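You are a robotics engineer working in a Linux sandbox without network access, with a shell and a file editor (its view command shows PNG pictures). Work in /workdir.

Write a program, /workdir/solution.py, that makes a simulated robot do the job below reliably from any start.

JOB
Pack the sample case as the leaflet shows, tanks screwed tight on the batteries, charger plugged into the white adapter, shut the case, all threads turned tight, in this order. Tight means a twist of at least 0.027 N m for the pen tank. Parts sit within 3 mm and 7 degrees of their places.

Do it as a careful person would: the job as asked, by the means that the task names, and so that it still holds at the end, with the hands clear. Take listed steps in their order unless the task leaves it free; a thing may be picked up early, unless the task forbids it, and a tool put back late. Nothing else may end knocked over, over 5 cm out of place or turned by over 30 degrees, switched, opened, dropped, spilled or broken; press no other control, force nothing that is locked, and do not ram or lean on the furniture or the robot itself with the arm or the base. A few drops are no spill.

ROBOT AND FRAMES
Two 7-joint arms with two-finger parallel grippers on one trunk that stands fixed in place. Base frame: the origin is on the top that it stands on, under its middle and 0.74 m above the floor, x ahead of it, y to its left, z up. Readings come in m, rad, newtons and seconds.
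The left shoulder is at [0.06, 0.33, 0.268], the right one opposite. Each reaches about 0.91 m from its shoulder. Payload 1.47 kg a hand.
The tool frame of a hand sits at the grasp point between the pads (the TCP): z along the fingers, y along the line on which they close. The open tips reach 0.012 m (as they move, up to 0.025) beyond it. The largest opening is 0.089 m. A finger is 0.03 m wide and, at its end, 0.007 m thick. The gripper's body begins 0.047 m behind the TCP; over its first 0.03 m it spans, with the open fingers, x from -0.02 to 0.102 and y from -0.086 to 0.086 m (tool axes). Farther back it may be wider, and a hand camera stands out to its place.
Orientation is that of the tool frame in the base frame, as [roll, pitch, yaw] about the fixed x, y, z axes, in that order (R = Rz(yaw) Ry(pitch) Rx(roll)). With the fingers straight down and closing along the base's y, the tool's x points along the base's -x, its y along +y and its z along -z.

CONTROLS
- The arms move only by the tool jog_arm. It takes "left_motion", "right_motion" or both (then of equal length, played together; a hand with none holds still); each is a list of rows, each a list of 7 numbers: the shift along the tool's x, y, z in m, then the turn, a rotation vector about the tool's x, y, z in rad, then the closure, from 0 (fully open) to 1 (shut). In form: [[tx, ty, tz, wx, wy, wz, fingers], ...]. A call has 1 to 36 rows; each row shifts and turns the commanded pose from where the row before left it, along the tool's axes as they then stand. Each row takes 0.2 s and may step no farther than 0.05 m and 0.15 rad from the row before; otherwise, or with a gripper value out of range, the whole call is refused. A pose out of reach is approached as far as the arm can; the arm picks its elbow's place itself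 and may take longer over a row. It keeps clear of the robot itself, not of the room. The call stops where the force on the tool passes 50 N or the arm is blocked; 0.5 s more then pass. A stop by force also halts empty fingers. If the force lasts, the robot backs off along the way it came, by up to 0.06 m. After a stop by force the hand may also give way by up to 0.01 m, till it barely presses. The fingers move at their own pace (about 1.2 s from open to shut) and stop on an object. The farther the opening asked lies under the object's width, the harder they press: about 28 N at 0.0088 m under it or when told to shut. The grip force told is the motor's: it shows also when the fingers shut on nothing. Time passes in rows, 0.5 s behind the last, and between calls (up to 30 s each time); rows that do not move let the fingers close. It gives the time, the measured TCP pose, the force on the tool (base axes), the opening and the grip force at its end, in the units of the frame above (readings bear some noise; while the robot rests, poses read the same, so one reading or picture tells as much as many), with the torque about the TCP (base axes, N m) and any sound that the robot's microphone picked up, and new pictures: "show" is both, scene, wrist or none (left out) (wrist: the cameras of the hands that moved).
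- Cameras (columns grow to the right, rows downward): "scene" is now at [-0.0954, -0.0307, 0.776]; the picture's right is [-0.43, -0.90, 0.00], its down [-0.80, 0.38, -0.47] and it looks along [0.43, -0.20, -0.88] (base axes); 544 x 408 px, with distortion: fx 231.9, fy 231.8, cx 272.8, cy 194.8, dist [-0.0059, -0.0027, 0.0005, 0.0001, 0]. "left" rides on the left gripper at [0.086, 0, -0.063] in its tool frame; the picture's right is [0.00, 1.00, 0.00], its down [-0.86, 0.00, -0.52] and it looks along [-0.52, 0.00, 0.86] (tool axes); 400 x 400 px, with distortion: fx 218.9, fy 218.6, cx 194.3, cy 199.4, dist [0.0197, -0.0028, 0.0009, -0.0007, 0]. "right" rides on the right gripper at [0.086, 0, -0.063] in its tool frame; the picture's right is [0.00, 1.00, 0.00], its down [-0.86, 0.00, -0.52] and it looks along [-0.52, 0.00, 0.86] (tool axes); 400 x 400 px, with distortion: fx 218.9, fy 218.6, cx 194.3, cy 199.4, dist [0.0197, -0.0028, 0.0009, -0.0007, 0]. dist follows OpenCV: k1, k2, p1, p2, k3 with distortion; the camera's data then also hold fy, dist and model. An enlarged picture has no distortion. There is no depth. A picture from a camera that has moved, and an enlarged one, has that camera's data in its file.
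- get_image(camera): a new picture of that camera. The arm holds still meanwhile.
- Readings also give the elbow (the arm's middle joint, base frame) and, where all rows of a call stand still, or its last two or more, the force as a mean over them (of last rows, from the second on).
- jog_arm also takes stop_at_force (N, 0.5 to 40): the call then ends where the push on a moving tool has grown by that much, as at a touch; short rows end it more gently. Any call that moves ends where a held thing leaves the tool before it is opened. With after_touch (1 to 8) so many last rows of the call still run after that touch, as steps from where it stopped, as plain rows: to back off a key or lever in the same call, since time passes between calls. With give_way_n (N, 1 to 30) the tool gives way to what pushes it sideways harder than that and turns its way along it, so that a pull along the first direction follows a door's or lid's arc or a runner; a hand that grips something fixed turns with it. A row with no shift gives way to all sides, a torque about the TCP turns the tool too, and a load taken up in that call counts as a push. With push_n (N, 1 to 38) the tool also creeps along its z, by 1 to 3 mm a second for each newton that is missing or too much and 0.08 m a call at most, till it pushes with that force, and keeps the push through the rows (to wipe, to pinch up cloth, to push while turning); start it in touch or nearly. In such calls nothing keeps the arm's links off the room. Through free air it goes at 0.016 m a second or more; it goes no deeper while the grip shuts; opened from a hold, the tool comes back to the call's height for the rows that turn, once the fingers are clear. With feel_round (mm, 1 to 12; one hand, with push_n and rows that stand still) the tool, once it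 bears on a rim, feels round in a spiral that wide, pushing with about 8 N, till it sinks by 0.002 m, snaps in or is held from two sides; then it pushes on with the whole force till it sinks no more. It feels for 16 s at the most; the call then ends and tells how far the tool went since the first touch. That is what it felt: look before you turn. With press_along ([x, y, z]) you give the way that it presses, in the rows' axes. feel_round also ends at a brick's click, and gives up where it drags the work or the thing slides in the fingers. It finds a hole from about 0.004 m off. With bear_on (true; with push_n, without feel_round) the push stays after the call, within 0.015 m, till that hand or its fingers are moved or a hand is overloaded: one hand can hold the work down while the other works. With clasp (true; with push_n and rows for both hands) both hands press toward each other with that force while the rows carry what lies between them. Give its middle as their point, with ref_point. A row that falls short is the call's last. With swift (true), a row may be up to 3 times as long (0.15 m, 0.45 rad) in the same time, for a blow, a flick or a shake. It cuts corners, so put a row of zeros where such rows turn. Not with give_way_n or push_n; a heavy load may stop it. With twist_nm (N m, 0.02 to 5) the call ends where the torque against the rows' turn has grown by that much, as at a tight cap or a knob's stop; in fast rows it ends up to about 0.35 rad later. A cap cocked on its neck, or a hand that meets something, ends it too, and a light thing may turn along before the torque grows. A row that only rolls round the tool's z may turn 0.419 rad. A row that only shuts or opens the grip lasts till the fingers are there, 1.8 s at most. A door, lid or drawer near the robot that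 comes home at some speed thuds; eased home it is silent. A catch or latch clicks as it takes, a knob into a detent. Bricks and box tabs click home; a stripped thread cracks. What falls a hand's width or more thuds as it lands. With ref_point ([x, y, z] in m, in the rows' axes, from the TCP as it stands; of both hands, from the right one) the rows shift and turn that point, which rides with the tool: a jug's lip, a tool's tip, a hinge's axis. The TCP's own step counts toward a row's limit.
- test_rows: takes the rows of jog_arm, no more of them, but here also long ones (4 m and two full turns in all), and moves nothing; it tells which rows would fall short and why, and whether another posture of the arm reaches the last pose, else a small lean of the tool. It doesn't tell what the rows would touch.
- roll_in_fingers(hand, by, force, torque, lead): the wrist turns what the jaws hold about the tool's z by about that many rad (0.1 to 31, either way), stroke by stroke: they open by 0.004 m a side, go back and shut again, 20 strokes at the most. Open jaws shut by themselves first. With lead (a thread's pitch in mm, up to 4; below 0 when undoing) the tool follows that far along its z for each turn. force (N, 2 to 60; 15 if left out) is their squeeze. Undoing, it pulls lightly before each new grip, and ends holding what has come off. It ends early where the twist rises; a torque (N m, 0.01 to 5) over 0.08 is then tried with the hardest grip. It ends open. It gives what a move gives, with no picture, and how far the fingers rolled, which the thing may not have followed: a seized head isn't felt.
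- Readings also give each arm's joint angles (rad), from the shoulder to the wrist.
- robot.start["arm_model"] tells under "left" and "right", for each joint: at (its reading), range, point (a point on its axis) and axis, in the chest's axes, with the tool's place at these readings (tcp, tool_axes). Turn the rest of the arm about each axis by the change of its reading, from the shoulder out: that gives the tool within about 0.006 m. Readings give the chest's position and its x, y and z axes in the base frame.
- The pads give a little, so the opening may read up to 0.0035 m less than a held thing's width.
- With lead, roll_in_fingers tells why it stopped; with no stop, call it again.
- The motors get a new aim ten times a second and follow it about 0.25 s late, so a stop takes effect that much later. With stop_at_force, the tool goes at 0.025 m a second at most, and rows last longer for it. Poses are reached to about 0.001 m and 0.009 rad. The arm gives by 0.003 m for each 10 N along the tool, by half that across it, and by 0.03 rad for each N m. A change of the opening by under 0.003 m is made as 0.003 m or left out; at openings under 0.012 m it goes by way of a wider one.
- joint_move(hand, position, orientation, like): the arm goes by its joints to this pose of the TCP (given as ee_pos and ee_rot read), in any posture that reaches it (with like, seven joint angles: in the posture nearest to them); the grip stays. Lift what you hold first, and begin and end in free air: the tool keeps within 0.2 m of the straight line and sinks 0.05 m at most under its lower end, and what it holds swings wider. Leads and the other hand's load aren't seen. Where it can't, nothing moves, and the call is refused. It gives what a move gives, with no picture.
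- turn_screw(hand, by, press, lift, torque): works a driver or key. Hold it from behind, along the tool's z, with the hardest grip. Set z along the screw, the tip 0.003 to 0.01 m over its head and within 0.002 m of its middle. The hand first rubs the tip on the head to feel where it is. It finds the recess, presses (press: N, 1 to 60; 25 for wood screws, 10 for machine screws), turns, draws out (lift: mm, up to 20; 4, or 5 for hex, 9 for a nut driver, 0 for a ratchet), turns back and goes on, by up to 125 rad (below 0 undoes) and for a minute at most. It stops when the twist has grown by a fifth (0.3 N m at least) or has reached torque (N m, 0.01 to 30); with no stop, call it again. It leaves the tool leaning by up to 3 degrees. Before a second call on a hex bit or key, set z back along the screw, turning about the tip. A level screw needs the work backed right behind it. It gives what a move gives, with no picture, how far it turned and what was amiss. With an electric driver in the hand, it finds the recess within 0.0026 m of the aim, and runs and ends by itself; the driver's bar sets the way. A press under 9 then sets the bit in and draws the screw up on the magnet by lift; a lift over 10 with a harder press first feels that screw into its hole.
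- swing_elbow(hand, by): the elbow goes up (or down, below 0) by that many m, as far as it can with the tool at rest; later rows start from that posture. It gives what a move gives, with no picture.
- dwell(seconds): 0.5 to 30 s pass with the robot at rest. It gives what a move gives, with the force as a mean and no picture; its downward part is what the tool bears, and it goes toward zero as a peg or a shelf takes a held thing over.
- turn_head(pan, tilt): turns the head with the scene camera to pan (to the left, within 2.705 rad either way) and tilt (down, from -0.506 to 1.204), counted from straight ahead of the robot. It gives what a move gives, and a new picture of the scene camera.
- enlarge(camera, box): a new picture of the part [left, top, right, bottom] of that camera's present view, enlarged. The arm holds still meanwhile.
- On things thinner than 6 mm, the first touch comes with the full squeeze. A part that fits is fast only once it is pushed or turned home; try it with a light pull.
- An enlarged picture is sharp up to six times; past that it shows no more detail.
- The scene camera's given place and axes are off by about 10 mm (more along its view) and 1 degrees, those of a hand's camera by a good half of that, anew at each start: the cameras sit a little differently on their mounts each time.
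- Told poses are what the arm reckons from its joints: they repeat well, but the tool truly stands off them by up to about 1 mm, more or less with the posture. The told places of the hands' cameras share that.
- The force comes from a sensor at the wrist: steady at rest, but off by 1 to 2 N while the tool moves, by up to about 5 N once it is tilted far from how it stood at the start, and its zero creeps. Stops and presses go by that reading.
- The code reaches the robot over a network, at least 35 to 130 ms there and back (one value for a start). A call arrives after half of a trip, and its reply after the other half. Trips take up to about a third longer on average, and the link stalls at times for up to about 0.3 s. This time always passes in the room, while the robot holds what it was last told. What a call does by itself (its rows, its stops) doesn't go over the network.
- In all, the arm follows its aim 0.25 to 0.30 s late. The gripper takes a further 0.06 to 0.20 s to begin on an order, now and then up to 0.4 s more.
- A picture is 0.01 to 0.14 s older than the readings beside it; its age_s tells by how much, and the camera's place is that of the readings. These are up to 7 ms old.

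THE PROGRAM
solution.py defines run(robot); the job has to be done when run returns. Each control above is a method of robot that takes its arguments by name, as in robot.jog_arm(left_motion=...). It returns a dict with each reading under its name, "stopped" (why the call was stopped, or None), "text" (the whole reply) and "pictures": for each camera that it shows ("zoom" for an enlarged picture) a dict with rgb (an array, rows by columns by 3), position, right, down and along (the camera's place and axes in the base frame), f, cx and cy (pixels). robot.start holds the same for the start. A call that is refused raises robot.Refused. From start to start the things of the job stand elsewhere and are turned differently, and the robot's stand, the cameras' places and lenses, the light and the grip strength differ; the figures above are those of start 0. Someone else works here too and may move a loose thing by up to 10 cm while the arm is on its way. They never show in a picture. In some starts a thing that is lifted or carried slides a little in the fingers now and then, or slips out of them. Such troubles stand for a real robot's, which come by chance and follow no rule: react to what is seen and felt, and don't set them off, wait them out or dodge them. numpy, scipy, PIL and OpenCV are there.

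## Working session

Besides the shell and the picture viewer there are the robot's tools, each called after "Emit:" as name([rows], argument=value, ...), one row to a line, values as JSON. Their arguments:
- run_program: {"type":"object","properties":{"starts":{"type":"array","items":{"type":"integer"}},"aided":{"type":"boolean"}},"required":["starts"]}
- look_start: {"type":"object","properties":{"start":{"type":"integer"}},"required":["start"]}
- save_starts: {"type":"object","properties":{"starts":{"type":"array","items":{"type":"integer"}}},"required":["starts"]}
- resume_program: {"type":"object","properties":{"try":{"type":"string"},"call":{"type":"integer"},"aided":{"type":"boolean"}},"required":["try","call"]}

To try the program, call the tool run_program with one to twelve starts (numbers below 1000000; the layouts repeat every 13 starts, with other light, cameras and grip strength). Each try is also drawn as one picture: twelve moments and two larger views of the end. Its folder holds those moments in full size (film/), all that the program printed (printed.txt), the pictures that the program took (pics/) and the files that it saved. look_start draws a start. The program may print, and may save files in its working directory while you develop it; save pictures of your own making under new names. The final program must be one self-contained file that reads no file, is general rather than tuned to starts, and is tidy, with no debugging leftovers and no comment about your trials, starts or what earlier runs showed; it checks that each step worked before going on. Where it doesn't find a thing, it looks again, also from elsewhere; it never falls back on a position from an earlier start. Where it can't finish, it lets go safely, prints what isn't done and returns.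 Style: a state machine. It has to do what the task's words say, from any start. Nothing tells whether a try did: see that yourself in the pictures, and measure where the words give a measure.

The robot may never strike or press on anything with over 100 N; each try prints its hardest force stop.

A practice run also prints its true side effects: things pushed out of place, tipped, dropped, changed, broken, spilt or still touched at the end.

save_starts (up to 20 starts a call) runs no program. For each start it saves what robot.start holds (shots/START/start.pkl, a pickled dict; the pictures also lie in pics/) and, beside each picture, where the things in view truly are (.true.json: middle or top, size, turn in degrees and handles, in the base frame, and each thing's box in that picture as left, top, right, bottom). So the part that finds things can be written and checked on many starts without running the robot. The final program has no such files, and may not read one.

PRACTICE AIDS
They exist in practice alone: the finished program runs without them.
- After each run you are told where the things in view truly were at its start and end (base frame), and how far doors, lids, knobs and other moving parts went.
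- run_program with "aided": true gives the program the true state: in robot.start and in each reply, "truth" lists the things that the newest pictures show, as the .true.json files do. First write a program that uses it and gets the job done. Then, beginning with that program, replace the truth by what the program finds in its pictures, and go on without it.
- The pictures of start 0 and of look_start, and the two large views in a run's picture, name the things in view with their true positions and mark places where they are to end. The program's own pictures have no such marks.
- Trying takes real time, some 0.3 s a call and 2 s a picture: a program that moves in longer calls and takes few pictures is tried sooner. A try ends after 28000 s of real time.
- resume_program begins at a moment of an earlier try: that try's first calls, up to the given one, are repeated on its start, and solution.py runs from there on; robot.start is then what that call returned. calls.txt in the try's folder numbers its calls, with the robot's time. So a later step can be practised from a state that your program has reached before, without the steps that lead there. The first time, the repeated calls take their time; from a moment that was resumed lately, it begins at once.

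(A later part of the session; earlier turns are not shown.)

```bash
cd /workdir && cat src/h_finder.py src/i_handling.py
```

```text
# ---------------------------------------------------------------- finding things

# Where a camera looks (x, y), and toward which side it stands back from there (degrees). Four views cover the work.
VIEWS = [(0.29, -0.25, 0), (0.24, -0.55, 0), (0.26, 0.05, 0), (0.28, 0.2, -30),
         (0.28, -0.06, 35), (0.28, -0.42, -35), (0.28, -0.7, 30), (0.33, -0.1, -20)]
VIEW_MARGIN = 0.02
# Roughly the level on which a stray part rests: among the racks, and on the foam or in it.
STRAY_LEVEL, STRAY_LEVEL_IN_CASE = 0.008, 0.021


class Finder:
    """Searches pictures for the case, its lid, the parts and bare table."""

    def __init__(self, cell):
        self.cell, self.table = cell, work_grid(5 * MM, 0.0)
        self.bare = np.zeros(len(self.table), bool)

    def missing(self):
        return [part for part in self.cell.parts if not part.known]

    def look_at(self, point, distances, toward, slants, swings=(0, -20, 20)):
        """Bring a camera to look at a point; that of an empty hand rather than a full one, else that of the nearer."""
        nearer = "left" if point[1] > -0.08 else "right"
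        for hand in sorted(self.cell.hands.values(), key=lambda hand: (hand.part is not None, hand.side != nearer)):
            choices = [[hand.viewing(point, distance, toward + swing * DEG, slant * DEG)]
                       for distance in distances for slant in slants for swing in swings]
            planner = hand.planner(FULL_OPENING, other_parked=True)
            if any(planner.postures(poses, VIEW_MARGIN) for poses in choices):
                hand.other.park()
                if hand.part is None:
                    hand.open_to(FULL_OPENING)
                hand.reach(choices, VIEW_MARGIN)
                return hand
        raise Trouble("no camera gets to the place")

    def visit(self, x, y, toward):
        """An overview and what hides things in it. The case is sought in it at once if its place is not known."""
        picture = self.look_at((x, y, RACK_HEIGHT), (0.31, 0.35), toward * DEG, (30, 40)).overview()
        if not self.cell.case_known:
            self.find_case(picture)
        hidden = self.cell.screen(margin=2 * MM)
        self.note_bare(picture, hidden)
        return picture, hidden

    def find_case(self, picture):
        cell, before = self.cell, self.cell.case
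        places = work_grid(5 * MM, FOAM_TOP)
        tones = picture.sample(picture.tones, picture.pixels(places)[None])[0]
        greyish = (np.abs(np.diff(tones)).max(1) < 0.1) & (np.abs(tones.mean(1)) < 0.7)
        places = places[greyish & picture.shows(picture.pixels(places))]
        if not len(places):
            return
        score = contrast_score(picture, FOAM_POINTS[::7], FOAM_ACROSS[::7], FOAM_BRIGHTER[::7], 4 * MM)
        moves = np.eye(6)[[0, 1, 5]] * [[3 * MM], [3 * MM], [2 * DEG]]
        poses = spread_out(places, [turn(z=yaw * DEG) for yaw in range(-72, 73, 4)])
        cell.case = search(score, poses, moves, 20)[0][0]
        try:
            cell.measure_case(picture)
            if before is None:
                self.read_tags(picture)
        except Trouble:
            cell.case, cell.case_known = before, False

    def read_tags(self, picture):
        """Give each bottle and pen the pocket that bears its colour; the last of a kind gets the pocket that is left."""
        def agreement(colour, x, y):
            spots = apply(self.cell.case, np.array([(x + dx, y + dy, 0) for dx in (-2, 0, 2) for dy in (-1, 1)]) * MM)
            return picture.sample(picture.likeness(colour), picture.pixels(spots)[None]).mean()

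        def agreements(rows):
            return sorted(agreement(colour, BOTTLE_TAG_X, y) for colour, y in zip(BOTTLE_COLOURS, rows))

        bottle_rows = max(itertools.permutations(BOTTLE_ROWS), key=lambda rows: sum(agreements(rows)))
        pen_rows = sorted(PEN_ROWS, key=lambda x: agreement("purple", x, PEN_TAG_Y))
        self.cell.note("tags", np.array(agreements(bottle_rows)), np.array([agreement("purple", x, PEN_TAG_Y) for x in pen_rows]), bottle_rows, pen_rows)
        if agreements(bottle_rows)[1] < 0.1:
            raise Trouble("the tags cannot be read")
        seats = {f"{colour} bottle": placed_at(-8.5, y, -0.2, 180) for colour, y in zip(BOTTLE_COLOURS, bottle_rows)}
        seats |= {f"{colour} battery": placed_at(x, -31, -0.75, 90) for colour, x in zip(PEN_COLOURS, pen_rows)}
        for item in self.cell.items:
            item.seat = seats.get(item.name, item.seat)

    def find_lid(self):
        """Measure how far the lid stands open, from the outline of its free end."""
        cell, angles = self.cell, np.arange(-2, 112) * DEG

        def agreement(angle):
            pose = cell.lid(angle) @ shift(z=LID_THICKNESS / 2)
            points, across, colours = LID.outline(apply(inv(pose), picture.eye), 5 * MM)
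            seen = (points[:, 0] > LID_LENGTH / 3) & ~picture.conceals(apply(pose, points), hidden)
            brighter = np.where(colours[1] == "outside", 1, -1)
            score = contrast_score(picture, points[seen], across[seen], brighter[seen], 2 * MM)
            return score(pose[None])[0] if seen.sum() > 30 else 0.0

        for swing in (0, 25, -25):
            toward = heading(cell.case[:3, 0]) + swing * DEG
            hand = self.look_at(apply(cell.lid(75 * DEG), (0.12, 0, 0)), (0.28, 0.33), toward, (25, 35))
            picture, hidden = hand.look(), cell.screen(margin=2 * MM)
            scores = [agreement(angle) for angle in angles]
            cell.note("lid at", angles[np.argmax(scores)] / DEG, max(scores))
            if max(scores) > 0.35:
                cell.lid_angle = angles[np.argmax(scores)]
                return
        raise Trouble("the lid is not made out")

    def note_bare(self, picture, hidden):
        """The table is bare where a picture shows it smooth and in its usual tint, which is yellower than the boards."""
        sharp, soft = (picture.sample(cv2.GaussianBlur(picture.tones, (0, 0), blur), picture.pixels(self.table)[None])[0]
                       for blur in (2, 5))
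        likely = (np.abs(sharp - soft).max(1) < 0.035) & (sharp[:, 0] - sharp[:, 2] > 0.15)
        likely &= ~picture.conceals(self.table, hidden) & (self.table[:, 0] < WORK_AREA[1, 0] + 0.03)
        if likely.any():
            tints = np.diff(sharp)
            self.bare |= likely & (np.abs(tints - np.median(tints[likely], 0)).max(1) < 0.08)

    def resting_places(self, part, stance, near, yaws=range(0, 360, 45), count=5):
        """Poses in a stance on bare table, at a few spots well apart, the nearest first."""
        borders, clutter = cKDTree(self.table[~self.bare, :2]), self.cell.clutter(part)

        def roomy(points):
            return np.minimum(borders.query(points[:, :2])[0], ball_distance(clutter, points)) > 0.032

        inside = ((self.table[:, :2] > WORK_AREA[0]) & (self.table[:, :2] < WORK_AREA[1])).all(1)
        spots = self.table[inside & roomy(self.table)]
        spots = spots[np.argsort(np.linalg.norm(spots[:, :2] - near[:2], axis=1))]
        while len(spots) and count:
            poses = [shift(*spots[0]) @ turn(z=yaw * DEG) @ part.shape.resting(stance) for yaw in yaws]
            poses = [pose for pose in poses if roomy(part.shape.balls(pose)[:, :3]).all()]
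            yield from poses
            spots = spots[np.linalg.norm(spots - spots[0], axis=1) > (0.06 if poses else 0.01)]
            count -= bool(poses)

    def find_parts(self, views, least_merit, on_racks=False):
        """Look for all that is missing; the parts with strong colours first, as they rule places out for the others."""
        for part in sorted(self.missing(), key=lambda part: (part.colour in SHADES, -part.shape.size[0])):
            stances = [raised(part.stances()[0], part.height) @ shift(*-part.shape.middle)]
            if not on_racks:
                part.shape = COIL if part.shape is RACKED_COIL else part.shape
                stances = [part.shape.resting(stance) for stance in part.stances()]
            found = [candidate for view in views for stance in stances
                     for hunch in self.hunches(*view, part, stance, on_racks)
                     for candidate in self.examine([view], part, hunch, ON_ITS_LEVEL)]
            self.cell.note("find", part.name, np.array(sorted([f[1] for f in found])[::-1][:5]))
            _, merit, pose = max(found, key=lambda candidate: candidate[0], default=(0, 0, None))
            if merit > least_merit:
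                part.pose, part.known, part.level_known, part.on_rack = pose, True, on_racks, on_racks
                if on_racks:
                    self.cell.racks[part] = part.rack()

    def vacant(self, places):
        """Which places are not taken up by a part that is known."""
        return np.all([np.ones(len(places), bool)] + [part.shape.distance(pose, places) > 4 * MM
                                                      for part, pose in self.cell.whereabouts().items()], 0)

    def open_places(self, picture, hidden, height, on_racks):
        """Vacant points at a height over the rough level of the ground that the picture shows, and not behind the lid."""
        cell, places = self.cell, work_grid(3 * MM, height + (0 if on_racks else STRAY_LEVEL))
        places = places[picture.shows(picture.pixels(places), 8)]
        free = ~hidden(picture.eye, places)
        if cell.case_known:
            in_case = box_distance(cell.case, (0.09, 0.126, 0.05), places) < 0
            places[in_case, 2] += STRAY_LEVEL_IN_CASE - STRAY_LEVEL
            free &= ~(in_case & on_racks)
            for share in np.linspace(0, 0.8, 20):
                free &= box_distance(*cell.lid_boxes()[-1], places + share * (picture.eye - places)) > 0
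        return places[free & self.vacant(places)]

    def hunches(self, picture, hidden, part, stance, on_racks, count=4):
        """The poses, well apart, at which the colours of a part in this stance roughly agree with the picture."""
        middle = apply(stance, part.shape.middle)
        places = self.open_places(picture, hidden, middle[2], on_racks)
        if not len(places):
            return
        likeness = picture.likeness(part.colour).astype(np.float32)
        blobs = cv2.GaussianBlur(likeness, (0, 0), 4) - cv2.GaussianBlur(likeness, (0, 0), 25)
        pixels = picture.pixels(places + 0.007 * UP).astype(int).clip(0, picture.size - 1)
        places = places[np.argsort(-blobs[pixels[:, 1], pixels[:, 0]])[:1500]]
        yaws = [0] if part.is_round and on_end(stance) else range(0, 360, 12)
        poses = spread_out(places - middle, [turn(z=yaw * DEG) @ stance for yaw in yaws])
        score = colour_score(picture, part.shape, apply(inv(stance), 0.3 * UP), 2.5 * MM)
        values, middles = in_batches(score, poses), apply(poses, part.shape.middle)
        for _ in range(count):
            best = values.argmax()
            if values[best] < 0.25:
                return
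            yield poses[best]
            values[np.linalg.norm(middles - middles[best], axis=1) < 0.02] = 0

    def examine(self, views, part, hunch, freedom):
        """A hunch made exact, with either end ahead: how it ranks, its merit and its pose."""
        for start in (hunch,) if on_end(hunch) and len(views) == 1 else (hunch, part.reversed(hunch)):
            pose, merit = locate(part.shape, start, views, *freedom)
            middle = apply(pose, part.shape.middle)
            if len(views) == 1:
                concealed = views[0][0].conceals(part.shape.points(pose), views[0][1]).mean()
                doubts = sum(np.linalg.norm(spot - middle) < 0.035 for spot in part.doubts)
                merit = merit * min(1.2 - concealed, 1) * 0.5 ** doubts
            if self.vacant(middle[None])[0]:
                marked = max(mark_contrast(picture, part, pose) for picture, _ in views)
                yield merit + 0.3 * marked, merit, part.alike(pose, start)

    def pinpoint(self, part):
        """Two close views, one slanting and one steep, tell how a stray part lies. Should they not, the spot is doubted."""
        swings, views = (0, -45, 45, -90, 90, -135, 135), []
        part.doubts.append(part.centre)
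        try:
            for slants in ((40, 32), (3, 10, 18)):
                hand = self.look_at(part.centre, (0.18, 0.24, 0.32), 0.0, slants, swings)
                views.append(self.cell.view_of(hand, part, 0.03))
        finally:
            part.known = False
        found = [candidate for hunch in self.deep_hunches(views, part) for candidate in self.examine(views, part, hunch, ANYHOW)]
        _, merit, pose = max(found, key=lambda candidate: candidate[0], default=(0, 0, None))
        self.cell.note("pinpoint", np.array(sorted([f[1] for f in found])[::-1][:4]), merit, *([] if pose is None else [apply(pose, part.shape.middle) / MM, pose[:3, 0]]))
        if merit < (FAIR_MERIT + GOOD_MERIT) / 2:
            raise Trouble(f"the {part.name} is not made out where it seemed to be")
        part.pose, part.known, part.level_known = pose, True, True
        part.doubts.pop()

    def deep_hunches(self, views, part, count=4):
        """The likeliest of the hunches in the last view, however the part leans, each at the depth that suits all views."""
        (picture, hidden), shape, ranked = views[-1], part.shape, []
        rolls = (0,) if part.is_round else (0, 45, 90, 135)
        leanings = [turn(y=pitch * DEG) @ turn(x=roll * DEG) for pitch in (0, 25, -25, 55, -55) for roll in rolls]
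        for leaning in leanings + [UPRIGHT, inv(UPRIGHT)]:
            for hunch in self.hunches(picture, hidden, part, shape.resting(leaning), False, 2):
                sight = apply(hunch, shape.middle) - picture.eye
                poses = spread_out(np.outer(np.arange(-18, 25, 3) * MM, sight / sight[2]), [hunch])
                values = agreement(shape, hunch, views, 2.5 * MM)(poses)
                ranked.append((values.max(), poses[values.argmax()]))
        return [pose for _, pose in sorted(ranked, key=lambda entry: -entry[0])[:count]]


def mark_contrast(picture, part, pose):
    """How plainly a part's mark shows, from 0 to 1; where it faces away, nothing speaks for it or against it."""
    if part.mark is None:
        return 0.0
    spot, facing, step = map(np.array, part.mark)
    if angle_between(facing, apply(inv(pose), picture.eye) - spot) > 78 * DEG:
        return 0.35
    cross = np.array([spot + share * way for share in np.linspace(-0.3, 0.3, 9) for way in (step, np.cross(facing, step))])
    mark, *sides = picture.sample(picture.tones, picture.pixels(apply(pose, [cross, cross - step, cross + step]))).mean(2)
    contrast = np.abs(np.clip(mark, np.min(sides, 0), np.max(sides, 0)) - mark)
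    return min(np.percentile(contrast, 80) / 0.25, 1)


# ---------------------------------------------------------------- picking and placing

LIFT = 0.05
PLAY = 0.004
LEAST_EFFORT, GOOD_COST, FAIR_COST = 0.3, 4.0, 8.0


def effort(hand, grip, pose, load=NO_LOAD):
    """How awkward it is for a hand to come down with a grip on a part at this pose; infinite where it cannot."""
    tool, planner = pose @ grip.pose, hand.planner(grip.width + 2 * PLAY, load, other_parked=True)
    found = planner.postures([raised(tool, LIFT), tool], CHOICE_MARGIN)
    return found[0][0] if found else np.inf


def from_above(tool):
    return tool[2, 2] < -np.cos(66 * DEG)


def squeeze(cell, part, tool, width):
    """How far the fingers would cut into other things as they shut on a part."""
    clutter, fingers = cell.clutter(part), finger_balls(width + 2 * PLAY)
    centres, rounding = apply(tool, fingers[:, :3]), 3 * MM
    plates = [tool @ shift(0, side * (width / 2 + 0.0055), finger_tip(width) - 0.015) for side in (1, -1)]
    gaps = [box_distance(plate, np.array([0.016, 0.0055, 0.015]) - rounding, clutter[:, :3]) - rounding - clutter[:, 3]
            for plate in plates]
    gaps += [box_distance(*box, centres) - fingers[:, 3] for box in cell.floors()]
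    return -np.concatenate(gaps).min(initial=0)


def taking_effort(hand, part, grip, pose):
    """The effort to take a part; it is greater where the fingers find little room or have failed before."""
    tool = pose @ grip.pose
    if not from_above(tool):
        return np.inf
    failures = sum(close_by(tool, failure, 0.012, 15 * DEG) for failure in part.failures)
    return effort(hand, grip, pose) + (squeeze(hand.cell, part, tool, grip.width) / (1.5 * MM)) ** 2 + 4 * failures


def bringing_effort(hand, part, grip, goals):
    load = part.shape.balls(inv(grip.pose))
    return sum(effort(hand, grip, goal, load) for goal in goals)


def choose_grip(hands, part, pose, goals):
    """The cost, hand, grip and pose of the best way to take a part and bring it to each of the goals.

    A part that looks the same when it is rolled may be taken as if it were.
    """
    best = np.inf, None, None, None
    rolls = (0, 45, -45, 90, -90, 135, -135, 180) if part.stands else (0,) if part.is_round else (0, 180)
    for grip, hand in itertools.product(part.grips, hands):
        cost = grip.drawback + 0.5 * hands.index(hand)
        if cost + LEAST_EFFORT < best[0]:
            cost += bringing_effort(hand, part, grip, goals)
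        for roll in rolls:
            rolled, total = pose @ turn(x=roll * DEG), cost + 1.5 * abs(roll) * DEG * part.stands
            if total + LEAST_EFFORT < best[0]:
                total += taking_effort(hand, part, grip, rolled)
                best = min(best, (total, hand, grip, rolled), key=lambda option: option[0])
    return best


def choose_detour(finder, hands, part, takers, goals):
    """The hand, grip and resting place by which a part gets nearer to where one of the takers has a fitting grip on it."""
    def next_cost(rest):
        if part.uprightness(rest) == 1:
            return choose_grip(takers, part, rest, goals)[0]
        return min((2 * taking_effort(hand, part, grip, rest) for grip, stance in part.spare_grips(rest) for hand in hands
                    if part.uprightness(stance) > part.uprightness(rest)), default=np.inf)

    options = [(grip.drawback + taking_effort(hand, part, grip, part.pose) - 3 * part.uprightness(stance), hand, grip, stance)
               for grip, stance in part.spare_grips(part.pose) for hand in hands]
    options = sorted((option for option in options if np.isfinite(option[0])), key=lambda option: option[0])
    for (_, hand, grip, stance), limit in itertools.product(options[:8], (GOOD_COST, FAIR_COST)):
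        for rest in finder.resting_places(part, stance, part.centre):
            if bringing_effort(hand, part, grip, [rest]) < limit / 2 and next_cost(rest) < limit:
                return hand, grip, rest
    return None


def pick(cell, hand, part, grip, set_down=None):
    hand.other.park()
    hand.open_to(grip.width + 2 * PLAY)
    part.failures.append(part.pose @ grip.pose)
    hand.reach([[raised(part.pose @ grip.pose, LIFT), part.pose @ grip.pose]], load=NO_LOAD)
    cell.measure_resting(part, cell.view_of(hand, part))
    tool = part.pose @ grip.pose
    hand.move(raised(tool, 0.025))
    hand.settle(raised(tool, 0.02), (0, 0, 0.02), 0.6 * MM)
    part.known = False
    if hand.move(raised(hand.aim, -0.02), 0.025, stop_at_force=6):
        if hand.tool[2, 3] - tool[2, 3] > 3 * MM:
            raise Trouble(f"the {hand.side} hand met something on its way to the {part.name}")
        hand.move(raised(hand.aim, MM))
    hand.grasp(part, part.pose, grip.width)
    part.known, hand.set_down = True, set_down
    part.failures.pop()
    lift(hand)


def lift(hand):
    hand.move(raised(hand.aim, LIFT), 0.05)
    hand.entry = hand.aim


def put_down(cell, hand, goals):
    """Lower the held part at the first of the poses that can be reached, until it rests there."""
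    part, tools = hand.part, (goal @ inv(hand.hold) for goal in goals)
    hand.other.park()
    goal = hand.reach([raised(tool, LIFT), tool] for tool in tools if from_above(tool))[1] @ hand.hold
    cell.check_hold(hand)
    tool = goal @ inv(hand.hold)
    hand.creep(raised(tool, 0.012), "the table")
    if not hand.move(raised(tool, -0.008), 0.006, stop_at_force=3):
        raise Trouble(f"the {part.name} found no rest")
    hand.release(PLAY)
    part.pose, part.level_known = goal, True
    part.known = part.shape.size[0] < 0.05 or not on_end(goal)
    lift(hand)


def finger_depth(cell, hand, tool):
    """How deep the finger tips would be in the foam at this pose, where it has no opening for them."""
    corners = [(x, side * (hand.opening / 2 + 0.0035), finger_tip(hand.opening) - 0.004)
               for x in (-0.012, 0.012) for side in (-1, 1)]
    corners = apply(inv(cell.case) @ tool, corners)
    return np.max(0.004 - corners[in_pockets(corners) == 0, 2], initial=0)


def place(cell, hand):
    """Lower the held part into its pocket; where it bears on the rim, try a little to the sides."""
    part = hand.part
    hand.other.park()
    tool = cell.case @ part.seat @ inv(hand.hold)
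    hand.reach([[raised(tool, LIFT), tool]])
    depth = FOAM_TOP - part.shape.points(cell.case @ part.seat)[:, 2].min()
    cell.check_case(hand)
    seat = cell.case @ part.seat
    for height in (depth + 0.012, depth + 0.003):
        cell.check_hold(hand)
        hand.creep(raised(seat @ inv(hand.hold), height), "the case")
    tool, middle = seat @ inv(hand.hold), apply(hand.hold, part.shape.middle)
    ahead = unit(seat[:3, 2 if part.stands else 0] * (1, 1, 0))
    for forth, aside in ((0, 0), (1, 0), (-1, 0), (0, 1), (0, -1), (2, 0), (-2, 0)):
        hand.settle(shift(*0.8 * MM * (forth * ahead + aside * np.cross(UP, ahead))) @ raised(tool, height), middle)
        hand.move(raised(hand.aim, -height - MM), 0.008, stop_at_force=4)
        short = (apply(hand.tool, middle) - apply(tool, middle))[2]
        cell.note("seat", part.name, (apply(hand.tool, middle) - apply(tool, middle)) @ cell.case[:3, :3] / MM, hand.read("wrist_force"), "fd", finger_depth(cell, hand, tool) / MM)
        if short < max(0.55 * depth, min(finger_depth(cell, hand, tool) + MM, depth - 3 * MM)):
            hand.release(2.5 * MM)
            part.packed = True
            lift(hand)
            hand.open_to(hand.opening + 0.035)
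            return check_seat(cell, hand.look(part.shape.points(seat), 0.012), part)
    raise Trouble(f"the {part.name} does not go into its pocket")


def check_seat(cell, picture, part):
    """Make sure that a part lies in its pocket; if it does not, it counts as still to be found and packed."""
    seat, screen = cell.case @ part.seat, cell.screen(part)

    def hidden(eye, points):
        return screen(eye, points) | (points[:, 2] < seat[2, 3] - part.seat[2, 3] - 1.5 * MM)

    pose, share = fit([(picture, shape_outline(part.shape, hidden))], seat, [2 * MM, 2 * MM, 0.05 * MM, 0.002, 0.002, 0.04], 2 * MM,
                      pivot=part.shape.middle)
    error = offset(seat @ shift(*part.shape.middle), pose @ shift(*part.shape.middle))
    score = colour_score(picture, part.shape, apply(inv(pose), picture.eye), MM,
                         lambda points: picture.conceals(apply(pose, points), hidden))(pose[None])[0]
    cell.note("seated", part.name, score, share, error[:3] @ cell.case[:3, :3] / MM, error[3:] @ cell.case[:3, :3] / DEG)
    if share < 0.3 or np.linalg.norm(error[:3]) > 4 * MM or angle_between(pose[:3, 0], seat[:3, 0]) > 7 * DEG:
        part.packed = part.known = False
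        raise Trouble(f"the {part.name} does not lie in its pocket")
```

```bash
cd /workdir && cat src/j_pens.py
```

```text
# ---------------------------------------------------------------- screwing a tank on a battery

# Where the hands meet: the pose of the thread, with the pen's axis rising toward the left hand.
MEETINGS = [shift(x, y, 0.1) @ turn(z=90 * DEG) @ turn(y=-35 * DEG) for x, y in ((0.34, 0.0), (0.37, 0.0), (0.38, -0.1))]
MOUTHPIECE = 0.009
# The left hand on a tank's mouthpiece, its z along the tank and its camera to one side.
END_GRIP = shift(0.0487 + finger_tip(MOUTHPIECE)) @ frame((0, 0, 0), (0, 1, 0), (-1, 0, 0))
CAMERA_SWEEP = np.array([(0.093 * np.cos(angle), 0.093 * np.sin(angle), -0.075, 0.021) for angle in SIDES[::3]])
FIRST_TURN = 3.0
THREAD_PITCH_MM = 0.5
TIGHT_NM = 0.05


class PenShop:
    """The right hand holds a battery, the left hand screws a tank on it."""

    def __init__(self, cell):
        self.cell, self.left, self.right = cell, cell.hands["left"], cell.hands["right"]

    def tanks(self):
        return [item.mate for item in self.cell.items if item.mate and item.is_round]

    def meet(self, swing):
        """The right hand presents its part, and the left hand lines up behind it with room to roll by an angle."""
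        left, right = self.left, self.right
        left.park()
        for meeting in MEETINGS:
            try:
                right.reach([[meeting @ inv(right.hold)]], ROUTE_MARGIN)
                self.cell.check_hold(right)
                goal = right.held @ END_GRIP
                poses = [goal @ shift(z=-0.03), goal, goal @ turn(z=swing / 2), goal @ turn(z=swing)]
                return left.reach([poses], 4 * MM, load=CAMERA_SWEEP if swing else NO_LOAD)
            except NoWay:
                continue
        raise Trouble("the hands find no place to meet")

    def reach_mouthpiece(self):
        """Bring the left fingers round the mouthpiece of what the right hand holds; gives that thing's pose."""
        left, right = self.left, self.right
        left.open_to(0.04)
        self.meet(FIRST_TURN if right.part.loose else 0.0)
        left.creep(right.held @ END_GRIP @ shift(z=-0.005), "the mouthpiece")
        pose = self.cell.sight(left.look(TANK.points(right.held), 0.012), right)
        left.open_to(MOUTHPIECE + 2 * PLAY)
        left.settle(pose @ END_GRIP, apply(inv(END_GRIP), (0.05, 0, 0)))
        return pose

    def hand_over(self):
        left, right = self.left, self.right
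        pose = self.reach_mouthpiece()
        left.grasp(right.part, pose, MOUTHPIECE)
        right.release(0.008)
        right.move(right.aim @ shift(z=-0.04))
        left.entry, right.entry = left.aim, right.aim
        left.hold = aligned(left.hold, inv(END_GRIP))
        self.cell.check_hold(left)

    def joined_pose(self):
        """Where the left hand has to bring the tank; each camera sees the other hand's part from the side."""
        cell, left, right = self.cell, self.left, self.right
        for hand in (left, right):
            cell.check_hold(hand)
        battery_view = left.look(apply(right.held, [(0, 0, 0), (-0.05, 0, 0)]), 0.016)
        tank_view = right.look(apply(left.held, [(0, 0, 0), (0.05, 0, 0)]), 0.016)
        battery, tank = cell.sight(battery_view, right), cell.sight(tank_view, left)
        misfit = combine([(battery_view.eye, left.held, aligned(battery, left.held)),
                          (tank_view.eye, tank, aligned(right.held, tank))])
        self.cell.note("misfit", misfit[:3] @ right.held[:3, :3] / MM, misfit[3:] @ right.held[:3, :3] / DEG)
        return nudge(left.held, misfit)

    def twist(self, angle, **options):
        left = self.left
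        left.follow([left.aim @ left.hold @ turn(x=-part) @ inv(left.hold) for part in np.linspace(0, angle, 22)[1:]], **options)

    def start_thread(self):
        """Set the tank on the battery and turn it until it holds there by itself."""
        left, right = self.left, self.right
        self.meet(FIRST_TURN)
        joined = aligned(right.held, left.held)
        for _ in range(3):
            left.creep(joined @ shift(0.022) @ inv(left.hold), "the battery")
            joined = self.joined_pose()
            if close_by(left.held, joined @ shift(0.022), 2 * MM, 2.5 * DEG):
                break
        axis, unloaded = joined[:3, 0], right.read("wrist_force")
        for aside in np.array([(0, 0), (1, 0), (-1, 0), (0, 1), (0, -1)]) * 1.3 * MM:
            left.settle(joined @ shift(0.006, *aside) @ inv(left.hold), left.hold[:3, 3])
            touched = left.move(shift(*-0.009 * axis) @ left.aim, 0.006, stop_at_force=2.5)
            self.cell.note("touch", touched, apply(inv(joined), left.held[:3, 3]) / MM, left.read("wrist_force"))
            if touched and (left.held[:3, 3] - joined[:3, 3]) @ axis < 2.8 * MM:
                break
        else:
            raise Trouble("the tank's stud does not go into the battery")
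        self.twist(FIRST_TURN, push_n=4)
        pressed = left.aim
        self.cell.note("turned", apply(inv(joined), left.held[:3, 3]) / MM, left.read("wrist_force"), left.read("ft_torque"))
        for back in (0.0055, 0.007, 0.0085):
            left.move(shift(*back * axis) @ pressed, 0.01)
            holds = (right.read("wrist_force") - unloaded) @ axis > 1.4
            self.cell.note("pulled", (right.read("wrist_force") - unloaded) @ axis, apply(inv(joined), left.held[:3, 3]) / MM, left.read("wrist_force"))
            if holds:
                break
        left.move(shift(*(back - 0.0025) * axis) @ pressed, 0.01)
        if not holds:
            self.twist(-FIRST_TURN)
            raise Trouble("the tank's thread did not take")
        pose = left.held
        left.release(PLAY)
        right.part.join_mate()
        right.part.loose = True
        left.move(aligned(pose, left.tool @ inv(END_GRIP)) @ END_GRIP, 0.02)

    def tighten(self):
        left, pen = self.left, self.right.part
        if np.linalg.norm(left.tool[:3, 3] - (self.right.held @ END_GRIP)[:3, 3]) > 0.008:
            self.reach_mouthpiece()
        for _ in range(5):
            stopped = left.act("roll_in_fingers", hand="left", by=15.0, force=15, torque=TIGHT_NM, lead=THREAD_PITCH_MM)
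            self.cell.note("rolled", self.cell.readings["fingers rolled"], left.opening)
            if stopped and float(self.cell.readings["fingers rolled"]) < 0.3:
                pen.loose = False
                break
        left.open_to(0.025)
        left.move(left.aim @ shift(z=-0.035))
        left.entry = left.aim
        if pen.loose:
            raise Trouble(f"the tank does not get tight on the {pen.name}")


# ---------------------------------------------------------------- plugging the charger in

PLUG_LENGTH = 0.0099
PLUGGING_SPOT = np.array([0.33, 0.24])


def side_views(hand, socket):
    """The poses from which a hand's camera sees the standing adapter's narrow side."""
    across = heading(socket[:3, 1] * np.sign(socket[1, 1]) * -hand.arm.mirror)
    return [[hand.viewing(socket[:3, 3], distance, across + swing * DEG, slant * DEG)]
            for swing in (0, 20, -20, 35, -35) for distance, slant in ((0.26, 55), (0.32, 55), (0.32, 40))]


def standing_places(finder, charger):
    """Poses of the adapter, socket up, at which one hand can plug the charger in while the other one looks on."""
    cell = finder.cell
    ways = [(hand, grip) for hand in cell.hands.values() for grip in charger.grips
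            if np.isfinite(bringing_effort(hand, charger, grip, [cell.case @ charger.seat]))]
    for stand in finder.resting_places(charger.mate, inv(UPRIGHT), PLUGGING_SPOT, (-40, 0, 40), count=10):
        for hand, grip in ways:
            onlooker = hand.other.planner(FULL_OPENING, other_parked=True)
            if (bringing_effort(hand, charger, grip, [stand]) < 1.5
                    and any(onlooker.postures(poses) for poses in side_views(hand.other, stand))):
                yield stand
                break


def sight_plug(cell, hand):
    """Find how the held charger stands to the socket. Its own camera cannot tell its tilt, so the other one looks too."""
    adapter, other = hand.part.mate, hand.other
    both = np.vstack([CHARGER.points(hand.held), ADAPTER.points(adapter.pose)])
    side_view = other.look(both, 0.012)
    cell.measure_resting(adapter, (side_view, cell.screen(adapter)))
    from_side = side_view.eye, cell.sight(side_view, hand), adapter.pose
    own_view = hand.look(both, 0.012)
    cell.measure_held(hand, own_view)
    cell.measure_resting(adapter, (own_view, cell.screen(adapter)))
    misfit = combine([from_side, (own_view.eye, hand.held, adapter.pose)])
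    cell.note("plug misfit", misfit[:3] @ adapter.pose[:3, :3] / MM, misfit[3:] @ adapter.pose[:3, :3] / DEG)
    hand.hold = inv(hand.tool) @ nudge(adapter.pose, -misfit)


def plug_in(cell, hand):
    """Push the held charger down into the adapter, which stands on the table with its socket up."""
    charger, adapter, other = hand.part, hand.part.mate, hand.other
    other.park()
    tool, height = adapter.pose @ inv(hand.hold), 0.013
    hand.reach([[raised(tool, 0.035), tool]])
    cell.measure_resting(adapter, cell.view_of(hand, adapter))
    hand.creep(raised(adapter.pose @ inv(hand.hold), 0.025), "the adapter")
    other.open_to(FULL_OPENING)
    other.reach(side_views(other, adapter.pose), ROUTE_MARGIN)
    sight_plug(cell, hand)
    socket = adapter.pose
    for aside, forth in ((0, 0), (0, 1), (0, -1), (1, 0), (-1, 0), (0, 2), (0, -2)):
        tool = socket @ shift(0, 0.7 * MM * aside, 0.7 * MM * forth) @ inv(hand.hold)
        hand.settle(raised(tool, height), apply(hand.hold, (PLUG_LENGTH, 0, 0)), 0.25 * MM)
        hand.move(raised(hand.aim, 0.004 - height), 0.005, stop_at_force=5)
        cell.note("entered", apply(inv(socket), hand.held[:3, 3]) / MM, hand.read("wrist_force"))
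        if hand.held[2, 3] - socket[2, 3] < PLUG_LENGTH - 1.7 * MM:
            break
    else:
        raise Trouble("the plug does not find the socket")
    cell.sounds.clear()
    for force in (18, 26):
        hand.move(raised(hand.aim, -0.018), 0.008, stop_at_force=force)
        cell.note("pushed", apply(inv(socket), hand.held[:3, 3]) / MM, hand.read("wrist_force"), cell.sounds)
        if cell.sounds or hand.held[2, 3] - socket[2, 3] < MM:
            charger.join_mate()
            return lift(hand)
    raise Trouble("the plug does not go home")


# ---------------------------------------------------------------- the lid

PUSH_POINT = 0.158
ROOMY_LID, WIDE_LID = 85 * DEG, 94 * DEG


def open_lid(cell):
    """Ease back a lid that leans over the rear pockets, with the edge of the shut fingers on its rim."""
    def pusher(angle, aside):
        rim = apply(cell.lid(angle), (LID_LENGTH, aside, 0))
        leaning = pointing_down(heading(cell.case[:3, 0]), 105 * DEG - cell.lid_angle)
        return shift(*rim) @ leaning @ shift(0.0155, 0, 0.014 - finger_tip(0))

    angles = np.r_[cell.lid_angle - 10 * DEG, np.arange(WIDE_LID, cell.lid_angle - 2 * DEG, -1.5 * DEG)[::-1]]
    strokes = [[pusher(angle, aside) for angle in angles] for aside in (0.05, 0.09)]
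    hand = cell.hands["left"]
    hand.other.park()
    hand.open_to(0)
    stroke = hand.reach(strokes, walls=ROOM)
    cell.lid_angle, cell.case_known = None, False
    hand.follow(stroke[1:], stop_at_force=6)
    cell.note("opened", hand.read("wrist_force"))
    hand.back_out()


def lid_pusher(cell, angle, lean, aside, gap=0.0):
    """The pose in which a rounded corner of the shut fingers lies on the lid's top, or their edge on its rim."""
    into = max(angle + lean - 90 * DEG, 0)
    standoff = LID_THICKNESS + gap + (0.004 + (LID_LENGTH - PUSH_POINT) * np.sin(into)) / np.cos(into)
    corner = apply(cell.lid(angle), (PUSH_POINT, aside, standoff))
    return shift(*corner) @ pointing_down(heading(cell.case[:3, 0]), lean) @ shift(-0.012, 0, 0.004 - finger_tip(0))


def lid_stroke(cell, lean, aside):
    """The poses from over the lid's back, down behind it and along its arc until it is shut."""
    behind = lid_pusher(cell, cell.lid_angle, lean, aside, 0.018)
    angles = [angle for angle in np.r_[111:20:-3, 20:1:-1] * DEG if angle < cell.lid_angle]
    return [raised(behind, 0.04), behind] + [lid_pusher(cell, angle, lean, aside) for angle in angles + [0.0]]


def choose_lid_stroke(cell):
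    """The hand and the stroke that leave the most room; a push near the lid's middle is preferred."""
    options = []
    for hand in cell.hands.values():
        planner = hand.planner(MM, other_parked=True, walls=ROOM)
        for lean, aside in itertools.product(np.array([20, 30, 40]) * DEG, (0, 0.05, 0.1)):
            stroke = lid_stroke(cell, lean, aside)
            options += [(cost + 6 * aside + lean, hand, stroke)
                        for cost, _ in planner.postures(stroke[:2] + stroke[2::4], CHOICE_MARGIN)[:1]]
    return [option[1:] for option in sorted(options, key=lambda option: option[0])]


def shut_lid(cell):
    """Reach behind the lid, ease it down along its arc and press it home; the catch is heard and the height is felt."""
    for hand, stroke in choose_lid_stroke(cell):
        hand.other.park()
        hand.open_to(0)
        try:
            hand.reach([stroke[:2] + stroke[2::4]], walls=ROOM)
            break
        except NoWay:
            continue
    else:
        raise Trouble("no hand gets behind the lid")
    _, behind, *arc, shut = stroke
    cell.lid_angle = None
    hand.creep(behind, "the back of the lid")
    if not (arc and hand.follow(arc, stop_at_force=10)):
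        hand.move(raised(shut, -0.006), 0.008, stop_at_force=10)
    gap = hand.tool[2, 3] - shut[2, 3]
    cell.note("lid", hand.side, apply(inv(cell.case), shut[:3, 3]), gap / MM, cell.sounds, hand.read("wrist_force"))
    lift(hand)
    if abs(gap) > 2.5 * MM or not any("click" in sound for sound in cell.sounds):
        raise Trouble("the lid did not shut")
    cell.lid_angle = 0.0
```

```bash
cd /workdir && cat src/m_machine.py; cat dev/probe.py dev/drop.py dev/mk.sh
```

```text
# ---------------------------------------------------------------- the state machine

TRIES_PER_ITEM, STEPS_PER_ITEM = 12, 120
# Besides a failed step, a picture that gives the arithmetic nothing to work on.
MISHAPS = Trouble, ValueError, IndexError, cv2.error


class State(Enum):
    SET_UP = auto()
    SURVEY = auto()
    PLAN = auto()
    SEARCH = auto()
    FIND_LID = auto()
    OPEN_LID = auto()
    PINPOINT = auto()
    PICK = auto()
    PUT_DOWN = auto()
    HAND_OVER = auto()
    START_THREAD = auto()
    TIGHTEN = auto()
    STAND_UP = auto()
    PLUG_IN = auto()
    PLACE = auto()
    INSPECT = auto()
    SHUT = auto()
    RECOVER = auto()
    FINISH = auto()


class Packer:
    """Each state is the method of its name and gives the next state. PLAN reads the next step from what is known.

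    item is the thing that is next in the leaflet's order, and part the one that is being handled for it.
    """

    def __init__(self, robot):
        self.cell = Cell(robot)
        self.finder, self.pens = Finder(self.cell), PenShop(self.cell)
        self.hands = self.left, self.right = self.cell.hands["left"], self.cell.hands["right"]
        self.calibrated, self.surveyed, self.inspected, self.is_shut = set(), False, False, False
        self.item = self.part = None
        self.stands, self.steps, self.troubles = [], [], []

    def run(self):
        state = State.SET_UP
        while state is not State.FINISH:
            step = self.item, state
            self.steps.append(step)
            try:
                state = getattr(self, state.name.lower())()
            except MISHAPS as trouble:
                print(f"{state.name}: {trouble}")
                self.troubles.append(step)
                state = State.RECOVER
            tries, steps = (sum(item is self.item for item, _ in record) for record in (self.troubles, self.steps))
            if tries >= TRIES_PER_ITEM or steps >= STEPS_PER_ITEM:
                state = State.FINISH
        self.finish()

    def set_up(self):
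        for hand in (self.right, self.left):
            if hand not in self.calibrated:
                hand.park(np.add(PARKING[hand.side], (0, 0, 0, 0, 0, 0, 0.4 * len(self.troubles) % 1.5)))
                hand.calibrate()
                self.calibrated.add(hand)
        return State.SURVEY

    def survey(self):
        self.finder.find_parts([self.finder.visit(*view) for view in VIEWS[:4]], GOOD_MERIT, on_racks=True)
        self.surveyed = True
        return State.PLAN

    def plan(self):
        cell = self.cell
        if not self.surveyed:
            return State.SET_UP
        self.item = item = next((item for item in cell.items if not item.packed), None)
        if not cell.case_known or self.finder.missing():
            return State.SEARCH
        if cell.lid_angle is None:
            return State.FIND_LID
        lid_in_way = item and cell.lid_angle < ROOMY_LID
        if lid_in_way and self.left.part is None and self.steps.count((item, State.OPEN_LID)) < 2:
            return State.OPEN_LID
        if not all(part.level_known for part in cell.parts):
            return State.PINPOINT
        if any(hand.part and hand.set_down is not None for hand in self.hands):
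            return State.PUT_DOWN
        if item is None:
            return State.SHUT if self.inspected else State.INSPECT
        mate = item.mate
        mate_waits = mate and not (self.left.part is mate if mate.is_round else self.stands_ready(mate))
        self.part = part = mate if mate_waits else item
        if not cell.holder(part):
            return State.PICK
        if mate_waits:
            return State.HAND_OVER if mate.is_round else State.STAND_UP
        if mate:
            return State.START_THREAD if mate.is_round else State.PLUG_IN
        return State.TIGHTEN if item.loose else State.PLACE

    def search(self):
        cell, finder = self.cell, self.finder
        lost = [None if cell.case_known else cell.case] + [part.pose for part in finder.missing()]
        hints = [pose[:2, 3] for pose in lost if pose is not None]
        views = []
        for view in sorted(VIEWS, key=lambda view: np.linalg.norm(hints[0] - view[:2])) if hints else VIEWS[::-1]:
            views.append(finder.visit(*view))
            finder.find_parts(views[-1:], GOOD_MERIT)
            if len(views) in (3, len(VIEWS)):
                finder.find_parts(views, FAIR_MERIT if len(views) == 3 else SLIGHT_MERIT)
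            if cell.case_known and not finder.missing():
                return State.PLAN
        names = [part.name for part in finder.missing()] + ([] if cell.case_known else ["case"])
        raise Trouble("not found: " + ", ".join(names))

    def find_lid(self):
        self.finder.find_lid()
        return State.PLAN

    def open_lid(self):
        open_lid(self.cell)
        return State.PLAN

    def pinpoint(self):
        """Find how a stray part lies; it may have fallen right into its pocket."""
        part = next(part for part in self.cell.parts if not part.level_known)
        self.finder.pinpoint(part)
        if part in self.cell.items and not (part.mate or part.loose):
            seat = part.alike(self.cell.case @ part.seat, part.pose)
            part.packed = any(close_by(part.pose @ turn(x=roll), seat, 2.5 * MM, 4 * DEG) for roll in (0, np.pi))
        return State.PLAN

    def stands_ready(self, adapter):
        return not self.cell.holder(adapter) and any(close_by(adapter.pose @ turn(x=roll), stand, 0.02, 20 * DEG)
                                                     for stand in self.stands for roll in (0, np.pi))

    def errand(self):
        """Which hands may take the present part, the likelier first, and where they then have to bring it."""
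        item, part = self.item, self.part
        hands = [self.left, self.right] if part.centre[1] > -0.25 else [self.right, self.left]
        seat = self.cell.case @ item.seat
        if item.loose or item.mate and item.is_round:
            return [self.right], [MEETINGS[0], seat] if part is item else [MEETINGS[0]]
        if part is not item:
            self.stands = list(itertools.islice(standing_places(self.finder, item), 4))
            return hands, self.stands[:1]
        return hands, [item.mate.pose, seat] if item.mate else [seat]

    def pick(self):
        """Take the part with a grip that serves its errand; if there is none, take it to put it down where there is."""
        part, (takers, goals) = self.part, self.errand()
        free = [hand for hand in self.hands if hand.part is None]
        cost, hand, grip, pose = choose_grip([hand for hand in takers if hand in free], part, part.pose, goals)
        self.cell.note("pick", part.name, hand and hand.side, grip and part.grips.index(grip), cost)
        if cost > FAIR_COST and any(taker.part for taker in takers):
            for taker in takers:
                taker.set_down = []
        elif cost > FAIR_COST and (detour := choose_detour(self.finder, free, part, takers, goals)):
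            hand, grip, rest = detour
            self.cell.note("detour", hand.side, grip.width, rest[:3, 3], rest[:3, 0])
            pick(self.cell, hand, part, grip, set_down=[rest])
        elif hand:
            part.pose = pose
            pick(self.cell, hand, part, grip)
        else:
            raise Trouble(f"no grip suits the {part.name}")
        return State.PLAN

    def empty(self, hand):
        """Put the held part down: at a preferred pose, else on bare table nearby, as upright as the grip allows."""
        part, preferred, hand.set_down = hand.part, hand.set_down or [], []
        stances = [turn(x=quarter * 90 * DEG) for quarter in range(4)] + [UPRIGHT, inv(UPRIGHT)]
        anywhere = (rest for stance in sorted(stances, key=lambda stance: -part.uprightness(stance))
                    if from_above(stance @ inv(hand.hold))
                    for rest in self.finder.resting_places(part, stance, hand.held[:3, 3]))
        put_down(self.cell, hand, itertools.chain(preferred, anywhere))

    def put_down(self):
        self.empty(next(hand for hand in self.hands if hand.part and hand.set_down is not None))
        return State.PLAN

    def hand_over(self):
        self.pens.hand_over()
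        return State.PLAN

    def start_thread(self):
        self.pens.start_thread()
        return State.PLAN

    def tighten(self):
        self.pens.tighten()
        return State.PLAN

    def stand_up(self):
        put_down(self.cell, self.cell.holder(self.part), self.stands)
        return State.PLAN

    def plug_in(self):
        plug_in(self.cell, self.cell.holder(self.part))
        return State.PLAN

    def place(self):
        place(self.cell, self.cell.holder(self.part))
        return State.PLAN

    def inspect(self):
        cell = self.cell
        picture = self.finder.look_at(cell.case[:3, 3], (0.2, 0.25), heading(cell.case[:3, 0]), (15, 25, 35)).overview()
        cell.measure_case(picture)
        for item in cell.items:
            check_seat(cell, picture, item)
        cell.sounds.clear()
        self.inspected = True
        return State.PLAN

    def shut(self):
        shut_lid(self.cell)
        self.is_shut = True
        return State.FINISH

    def recover(self):
        """Back the hands out of what they were doing. A step that fails time and again is begun with a new grip."""
        again = self.troubles.count(self.troubles[-1]) % 2 == 0
        for hand in self.hands:
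            hand.back_out()
            if again and hand.set_down is None and (hand is self.right or hand.part not in self.pens.tanks()):
                hand.set_down = []
        return State.PLAN

    def finish(self):
        for step, hand in itertools.product((Hand.back_out, self.let_go, Hand.park), self.hands):
            try:
                step(hand)
            except MISHAPS as trouble:
                print(f"FINISH: {trouble}")
        undone = [f"the {item.name} is not packed" for item in self.cell.items if not item.packed]
        undone += [] if self.is_shut else ["the case is not shut"]
        print("Not done: " + "; ".join(undone) if undone else "The case is packed and shut.")

    def let_go(self, hand):
        if hand.part:
            self.empty(hand)


def run(robot):
    Packer(robot).run()
import pickle as _pk, sys as _sys, time as _tm
np.set_printoptions(precision=2,suppress=True,linewidth=170)
_log=dict(n=0,calls=0,t0=_tm.time(),truth=None,t=0,pend=None); _f=open('log.txt','w')
def _say(*a): print(*[round(float(x),2) if isinstance(x,(float,np.floating)) else x for x in a],file=_f,flush=True)
Cell.note=lambda self,*a: _say('    v%d'%_log['n'],*a)
_call=Cell.call
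def _flush(c):
    if _log['pend']:
        d=_log['pend']; _log['pend']=None; W=c.whereabouts()
        d.update(case=c.case,parts={p.name:(W.get(p),p.packed,p in c.items and p.mate is None) for p in c.parts}); _pk.dump(d,open('v%03d.pkl'%d['n'],'wb'))
def _c(self,control,**k):
    if control!='enlarge' or _log['pend']: _flush(self)
    r=_call(self,control,**k); _log['calls']+=1; _log['t']=r.get('t',_log['t']); _log['cell']=self
    if r.get('truth'): _log['truth']=r['truth']
    if r.get('stopped') and 'asked' not in r['stopped']: _say('    [%d] stop %s: %s'%(_log['calls'],control,r['stopped'][:250]))
    if 'heard' in r: _say('    [%d] heard %s'%(_log['calls'],r['heard']))
    return r
Cell.call=_c
_dev=Hand.develop
def _d(self,shot):
    p=_dev(self,shot)
    if self.grey is None and _sys._getframe(1).f_code.co_name=='overview': return p
    pass; c=self.cell; _flush(c); _log['n']+=1
    _log['pend']=dict(n=_log['n'],shot={**shot,"rgb":np.clip(shot["rgb"],0,255).astype(np.uint8)},pose=p.pose,grey=0.0 if self.grey is None else self.grey,side=self.side,tool=self.tool,opening=self.opening,truth=_log['truth'],by=_sys._getframe(2).f_code.co_name,
      hands={s:(h.tool,h.opening,h.part and h.part.name,h.hold) for s,h in c.hands.items()},call=_log['calls'])
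    return p
Hand.develop=_d
def _wrap(name):
    f=getattr(Packer,name)
    def g(self):
        _say('%s %s [call %d, t %.0f, real %.0f]'%(name.upper(),self.part.name if self.part else '',_log['calls'],_log['t'],_tm.time()-_log['t0']))
        try: return f(self)
        except Trouble as e: _say('  TROUBLE',e,'[call %d]'%_log['calls']); raise
        except Exception: import traceback; _say('  TROUBLE EXC',traceback.format_exc()[-700:]); raise
        finally: _flush(self.cell)
    setattr(Packer,name,g)
for _s in State:
    if _s.name not in('PLAN','END'): _wrap(_s.name.lower())
_mh=Cell.measure_held
def _mh2(self,hand,picture):
    try: _mh(self,hand,picture)
    finally:
        if _log['truth']:
            c=apply(hand.held,hand.part.shape.middle); t=min(_log['truth'],key=lambda t:np.linalg.norm(c-t['centre']))
            _say('        true',t['name'][:12],(t['centre']-c)@hand.tool[:3,:3]*1e3,'tilt',t.get('tilt'),'vs',np.degrees(np.arccos(abs(hand.held[2,0]))))
Cell.measure_held=_mh2
_rec=Packer.recover
Packer.recover=lambda self: State.FINISH if len(self.troubles)>=_log.get("max",10) else _rec(self)
_fin=Packer.finish
def _finish(self):
    if _log['truth'] and self.cell.case is not None:
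        for t in _log['truth']:
            d=apply(inv(self.cell.case),t['centre'])*1000
            if abs(d[0])<90 and abs(d[1])<125: _say('   ',t['name'],d,t.get('yaw'),t.get('tilt'))
    return _fin(self)
Packer.finish=_finish
# drop test: DROPS parts per run are let fall somewhere on their way; an item that cannot be recovered is skipped
_log['max']=99; TRIES_PER_ITEM=7; _D=dict(R=None,plan=None)
_KINDS=[['tank 1','white battery','tank 2','purple battery'],['car adapter','white adapter','charger'],['red bottle','yellow bottle','green bottle','brown bottle'],['tin','coil 1'],['coil 2','coil 3']]
_sw=Hand.swing
def _swing(self,pose,joints):
    if _D['R'] is None:
        R=_D['R']=np.random.default_rng(int(self.cell.robot.start['pictures']['left']['rgb'].sum())); _D['plan']={str(R.choice(k)):R.uniform() for k in _KINDS}; _say('DROPS',_D['plan'])
    p=self.part
    if p and p.name in _D['plan'] and not p.loose and self.set_down is None and _D['R'].uniform()<(.3 if p.mate or 'tank' in p.name else .6):
        q=self.read('joint angles'); q=q+(joints-q)*_D['R'].uniform(.1,1); del _D['plan'][p.name]
        try: _sw(self,self.arm.tool(q),q)
        except Refusal: pass
        _say('DROP',p.name,'joined' if p in self.cell.items and not p.mate else '',self.side,apply(self.held,p.shape.middle),'in case',apply(inv(self.cell.case),apply(self.held,p.shape.middle)))
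        _D['last']=p; self.cell.call('jog_arm',**{self.side+'_motion':[[0.]*6+[1-(self.opening+.008)/FULL_OPENING]]}); self.jog([np.zeros(6)])
    return _sw(self,pose,joints)
Hand.swing=_swing
def run(robot):
    m=Packer(robot); fin=Packer.finish; Packer.finish=lambda s:0; out=[]
    for _ in range(5):
        m.run()
        if m.is_shut or m.item is None: break
        it=m.item; _say('GIVE UP',it.name); out.append(it.name)
        for h in m.hands:
            try: h.back_out(); m.let_go(h)
            except MISHAPS as e: _say('  giveup',e); h.part=None; h.open_to(.04)
        m.cell.items.remove(it); m.item=m.part=None; m.troubles=[]; m.steps=[]
    _say('RESULT',out,m.is_shut); fin(m)
import builtins; print=lambda *a,**k: builtins.print(*a,**k) if k else None
#!/bin/sh
cd /workdir; cat src/*.py "$@" > solution.py; python3 -m py_compile solution.py
```

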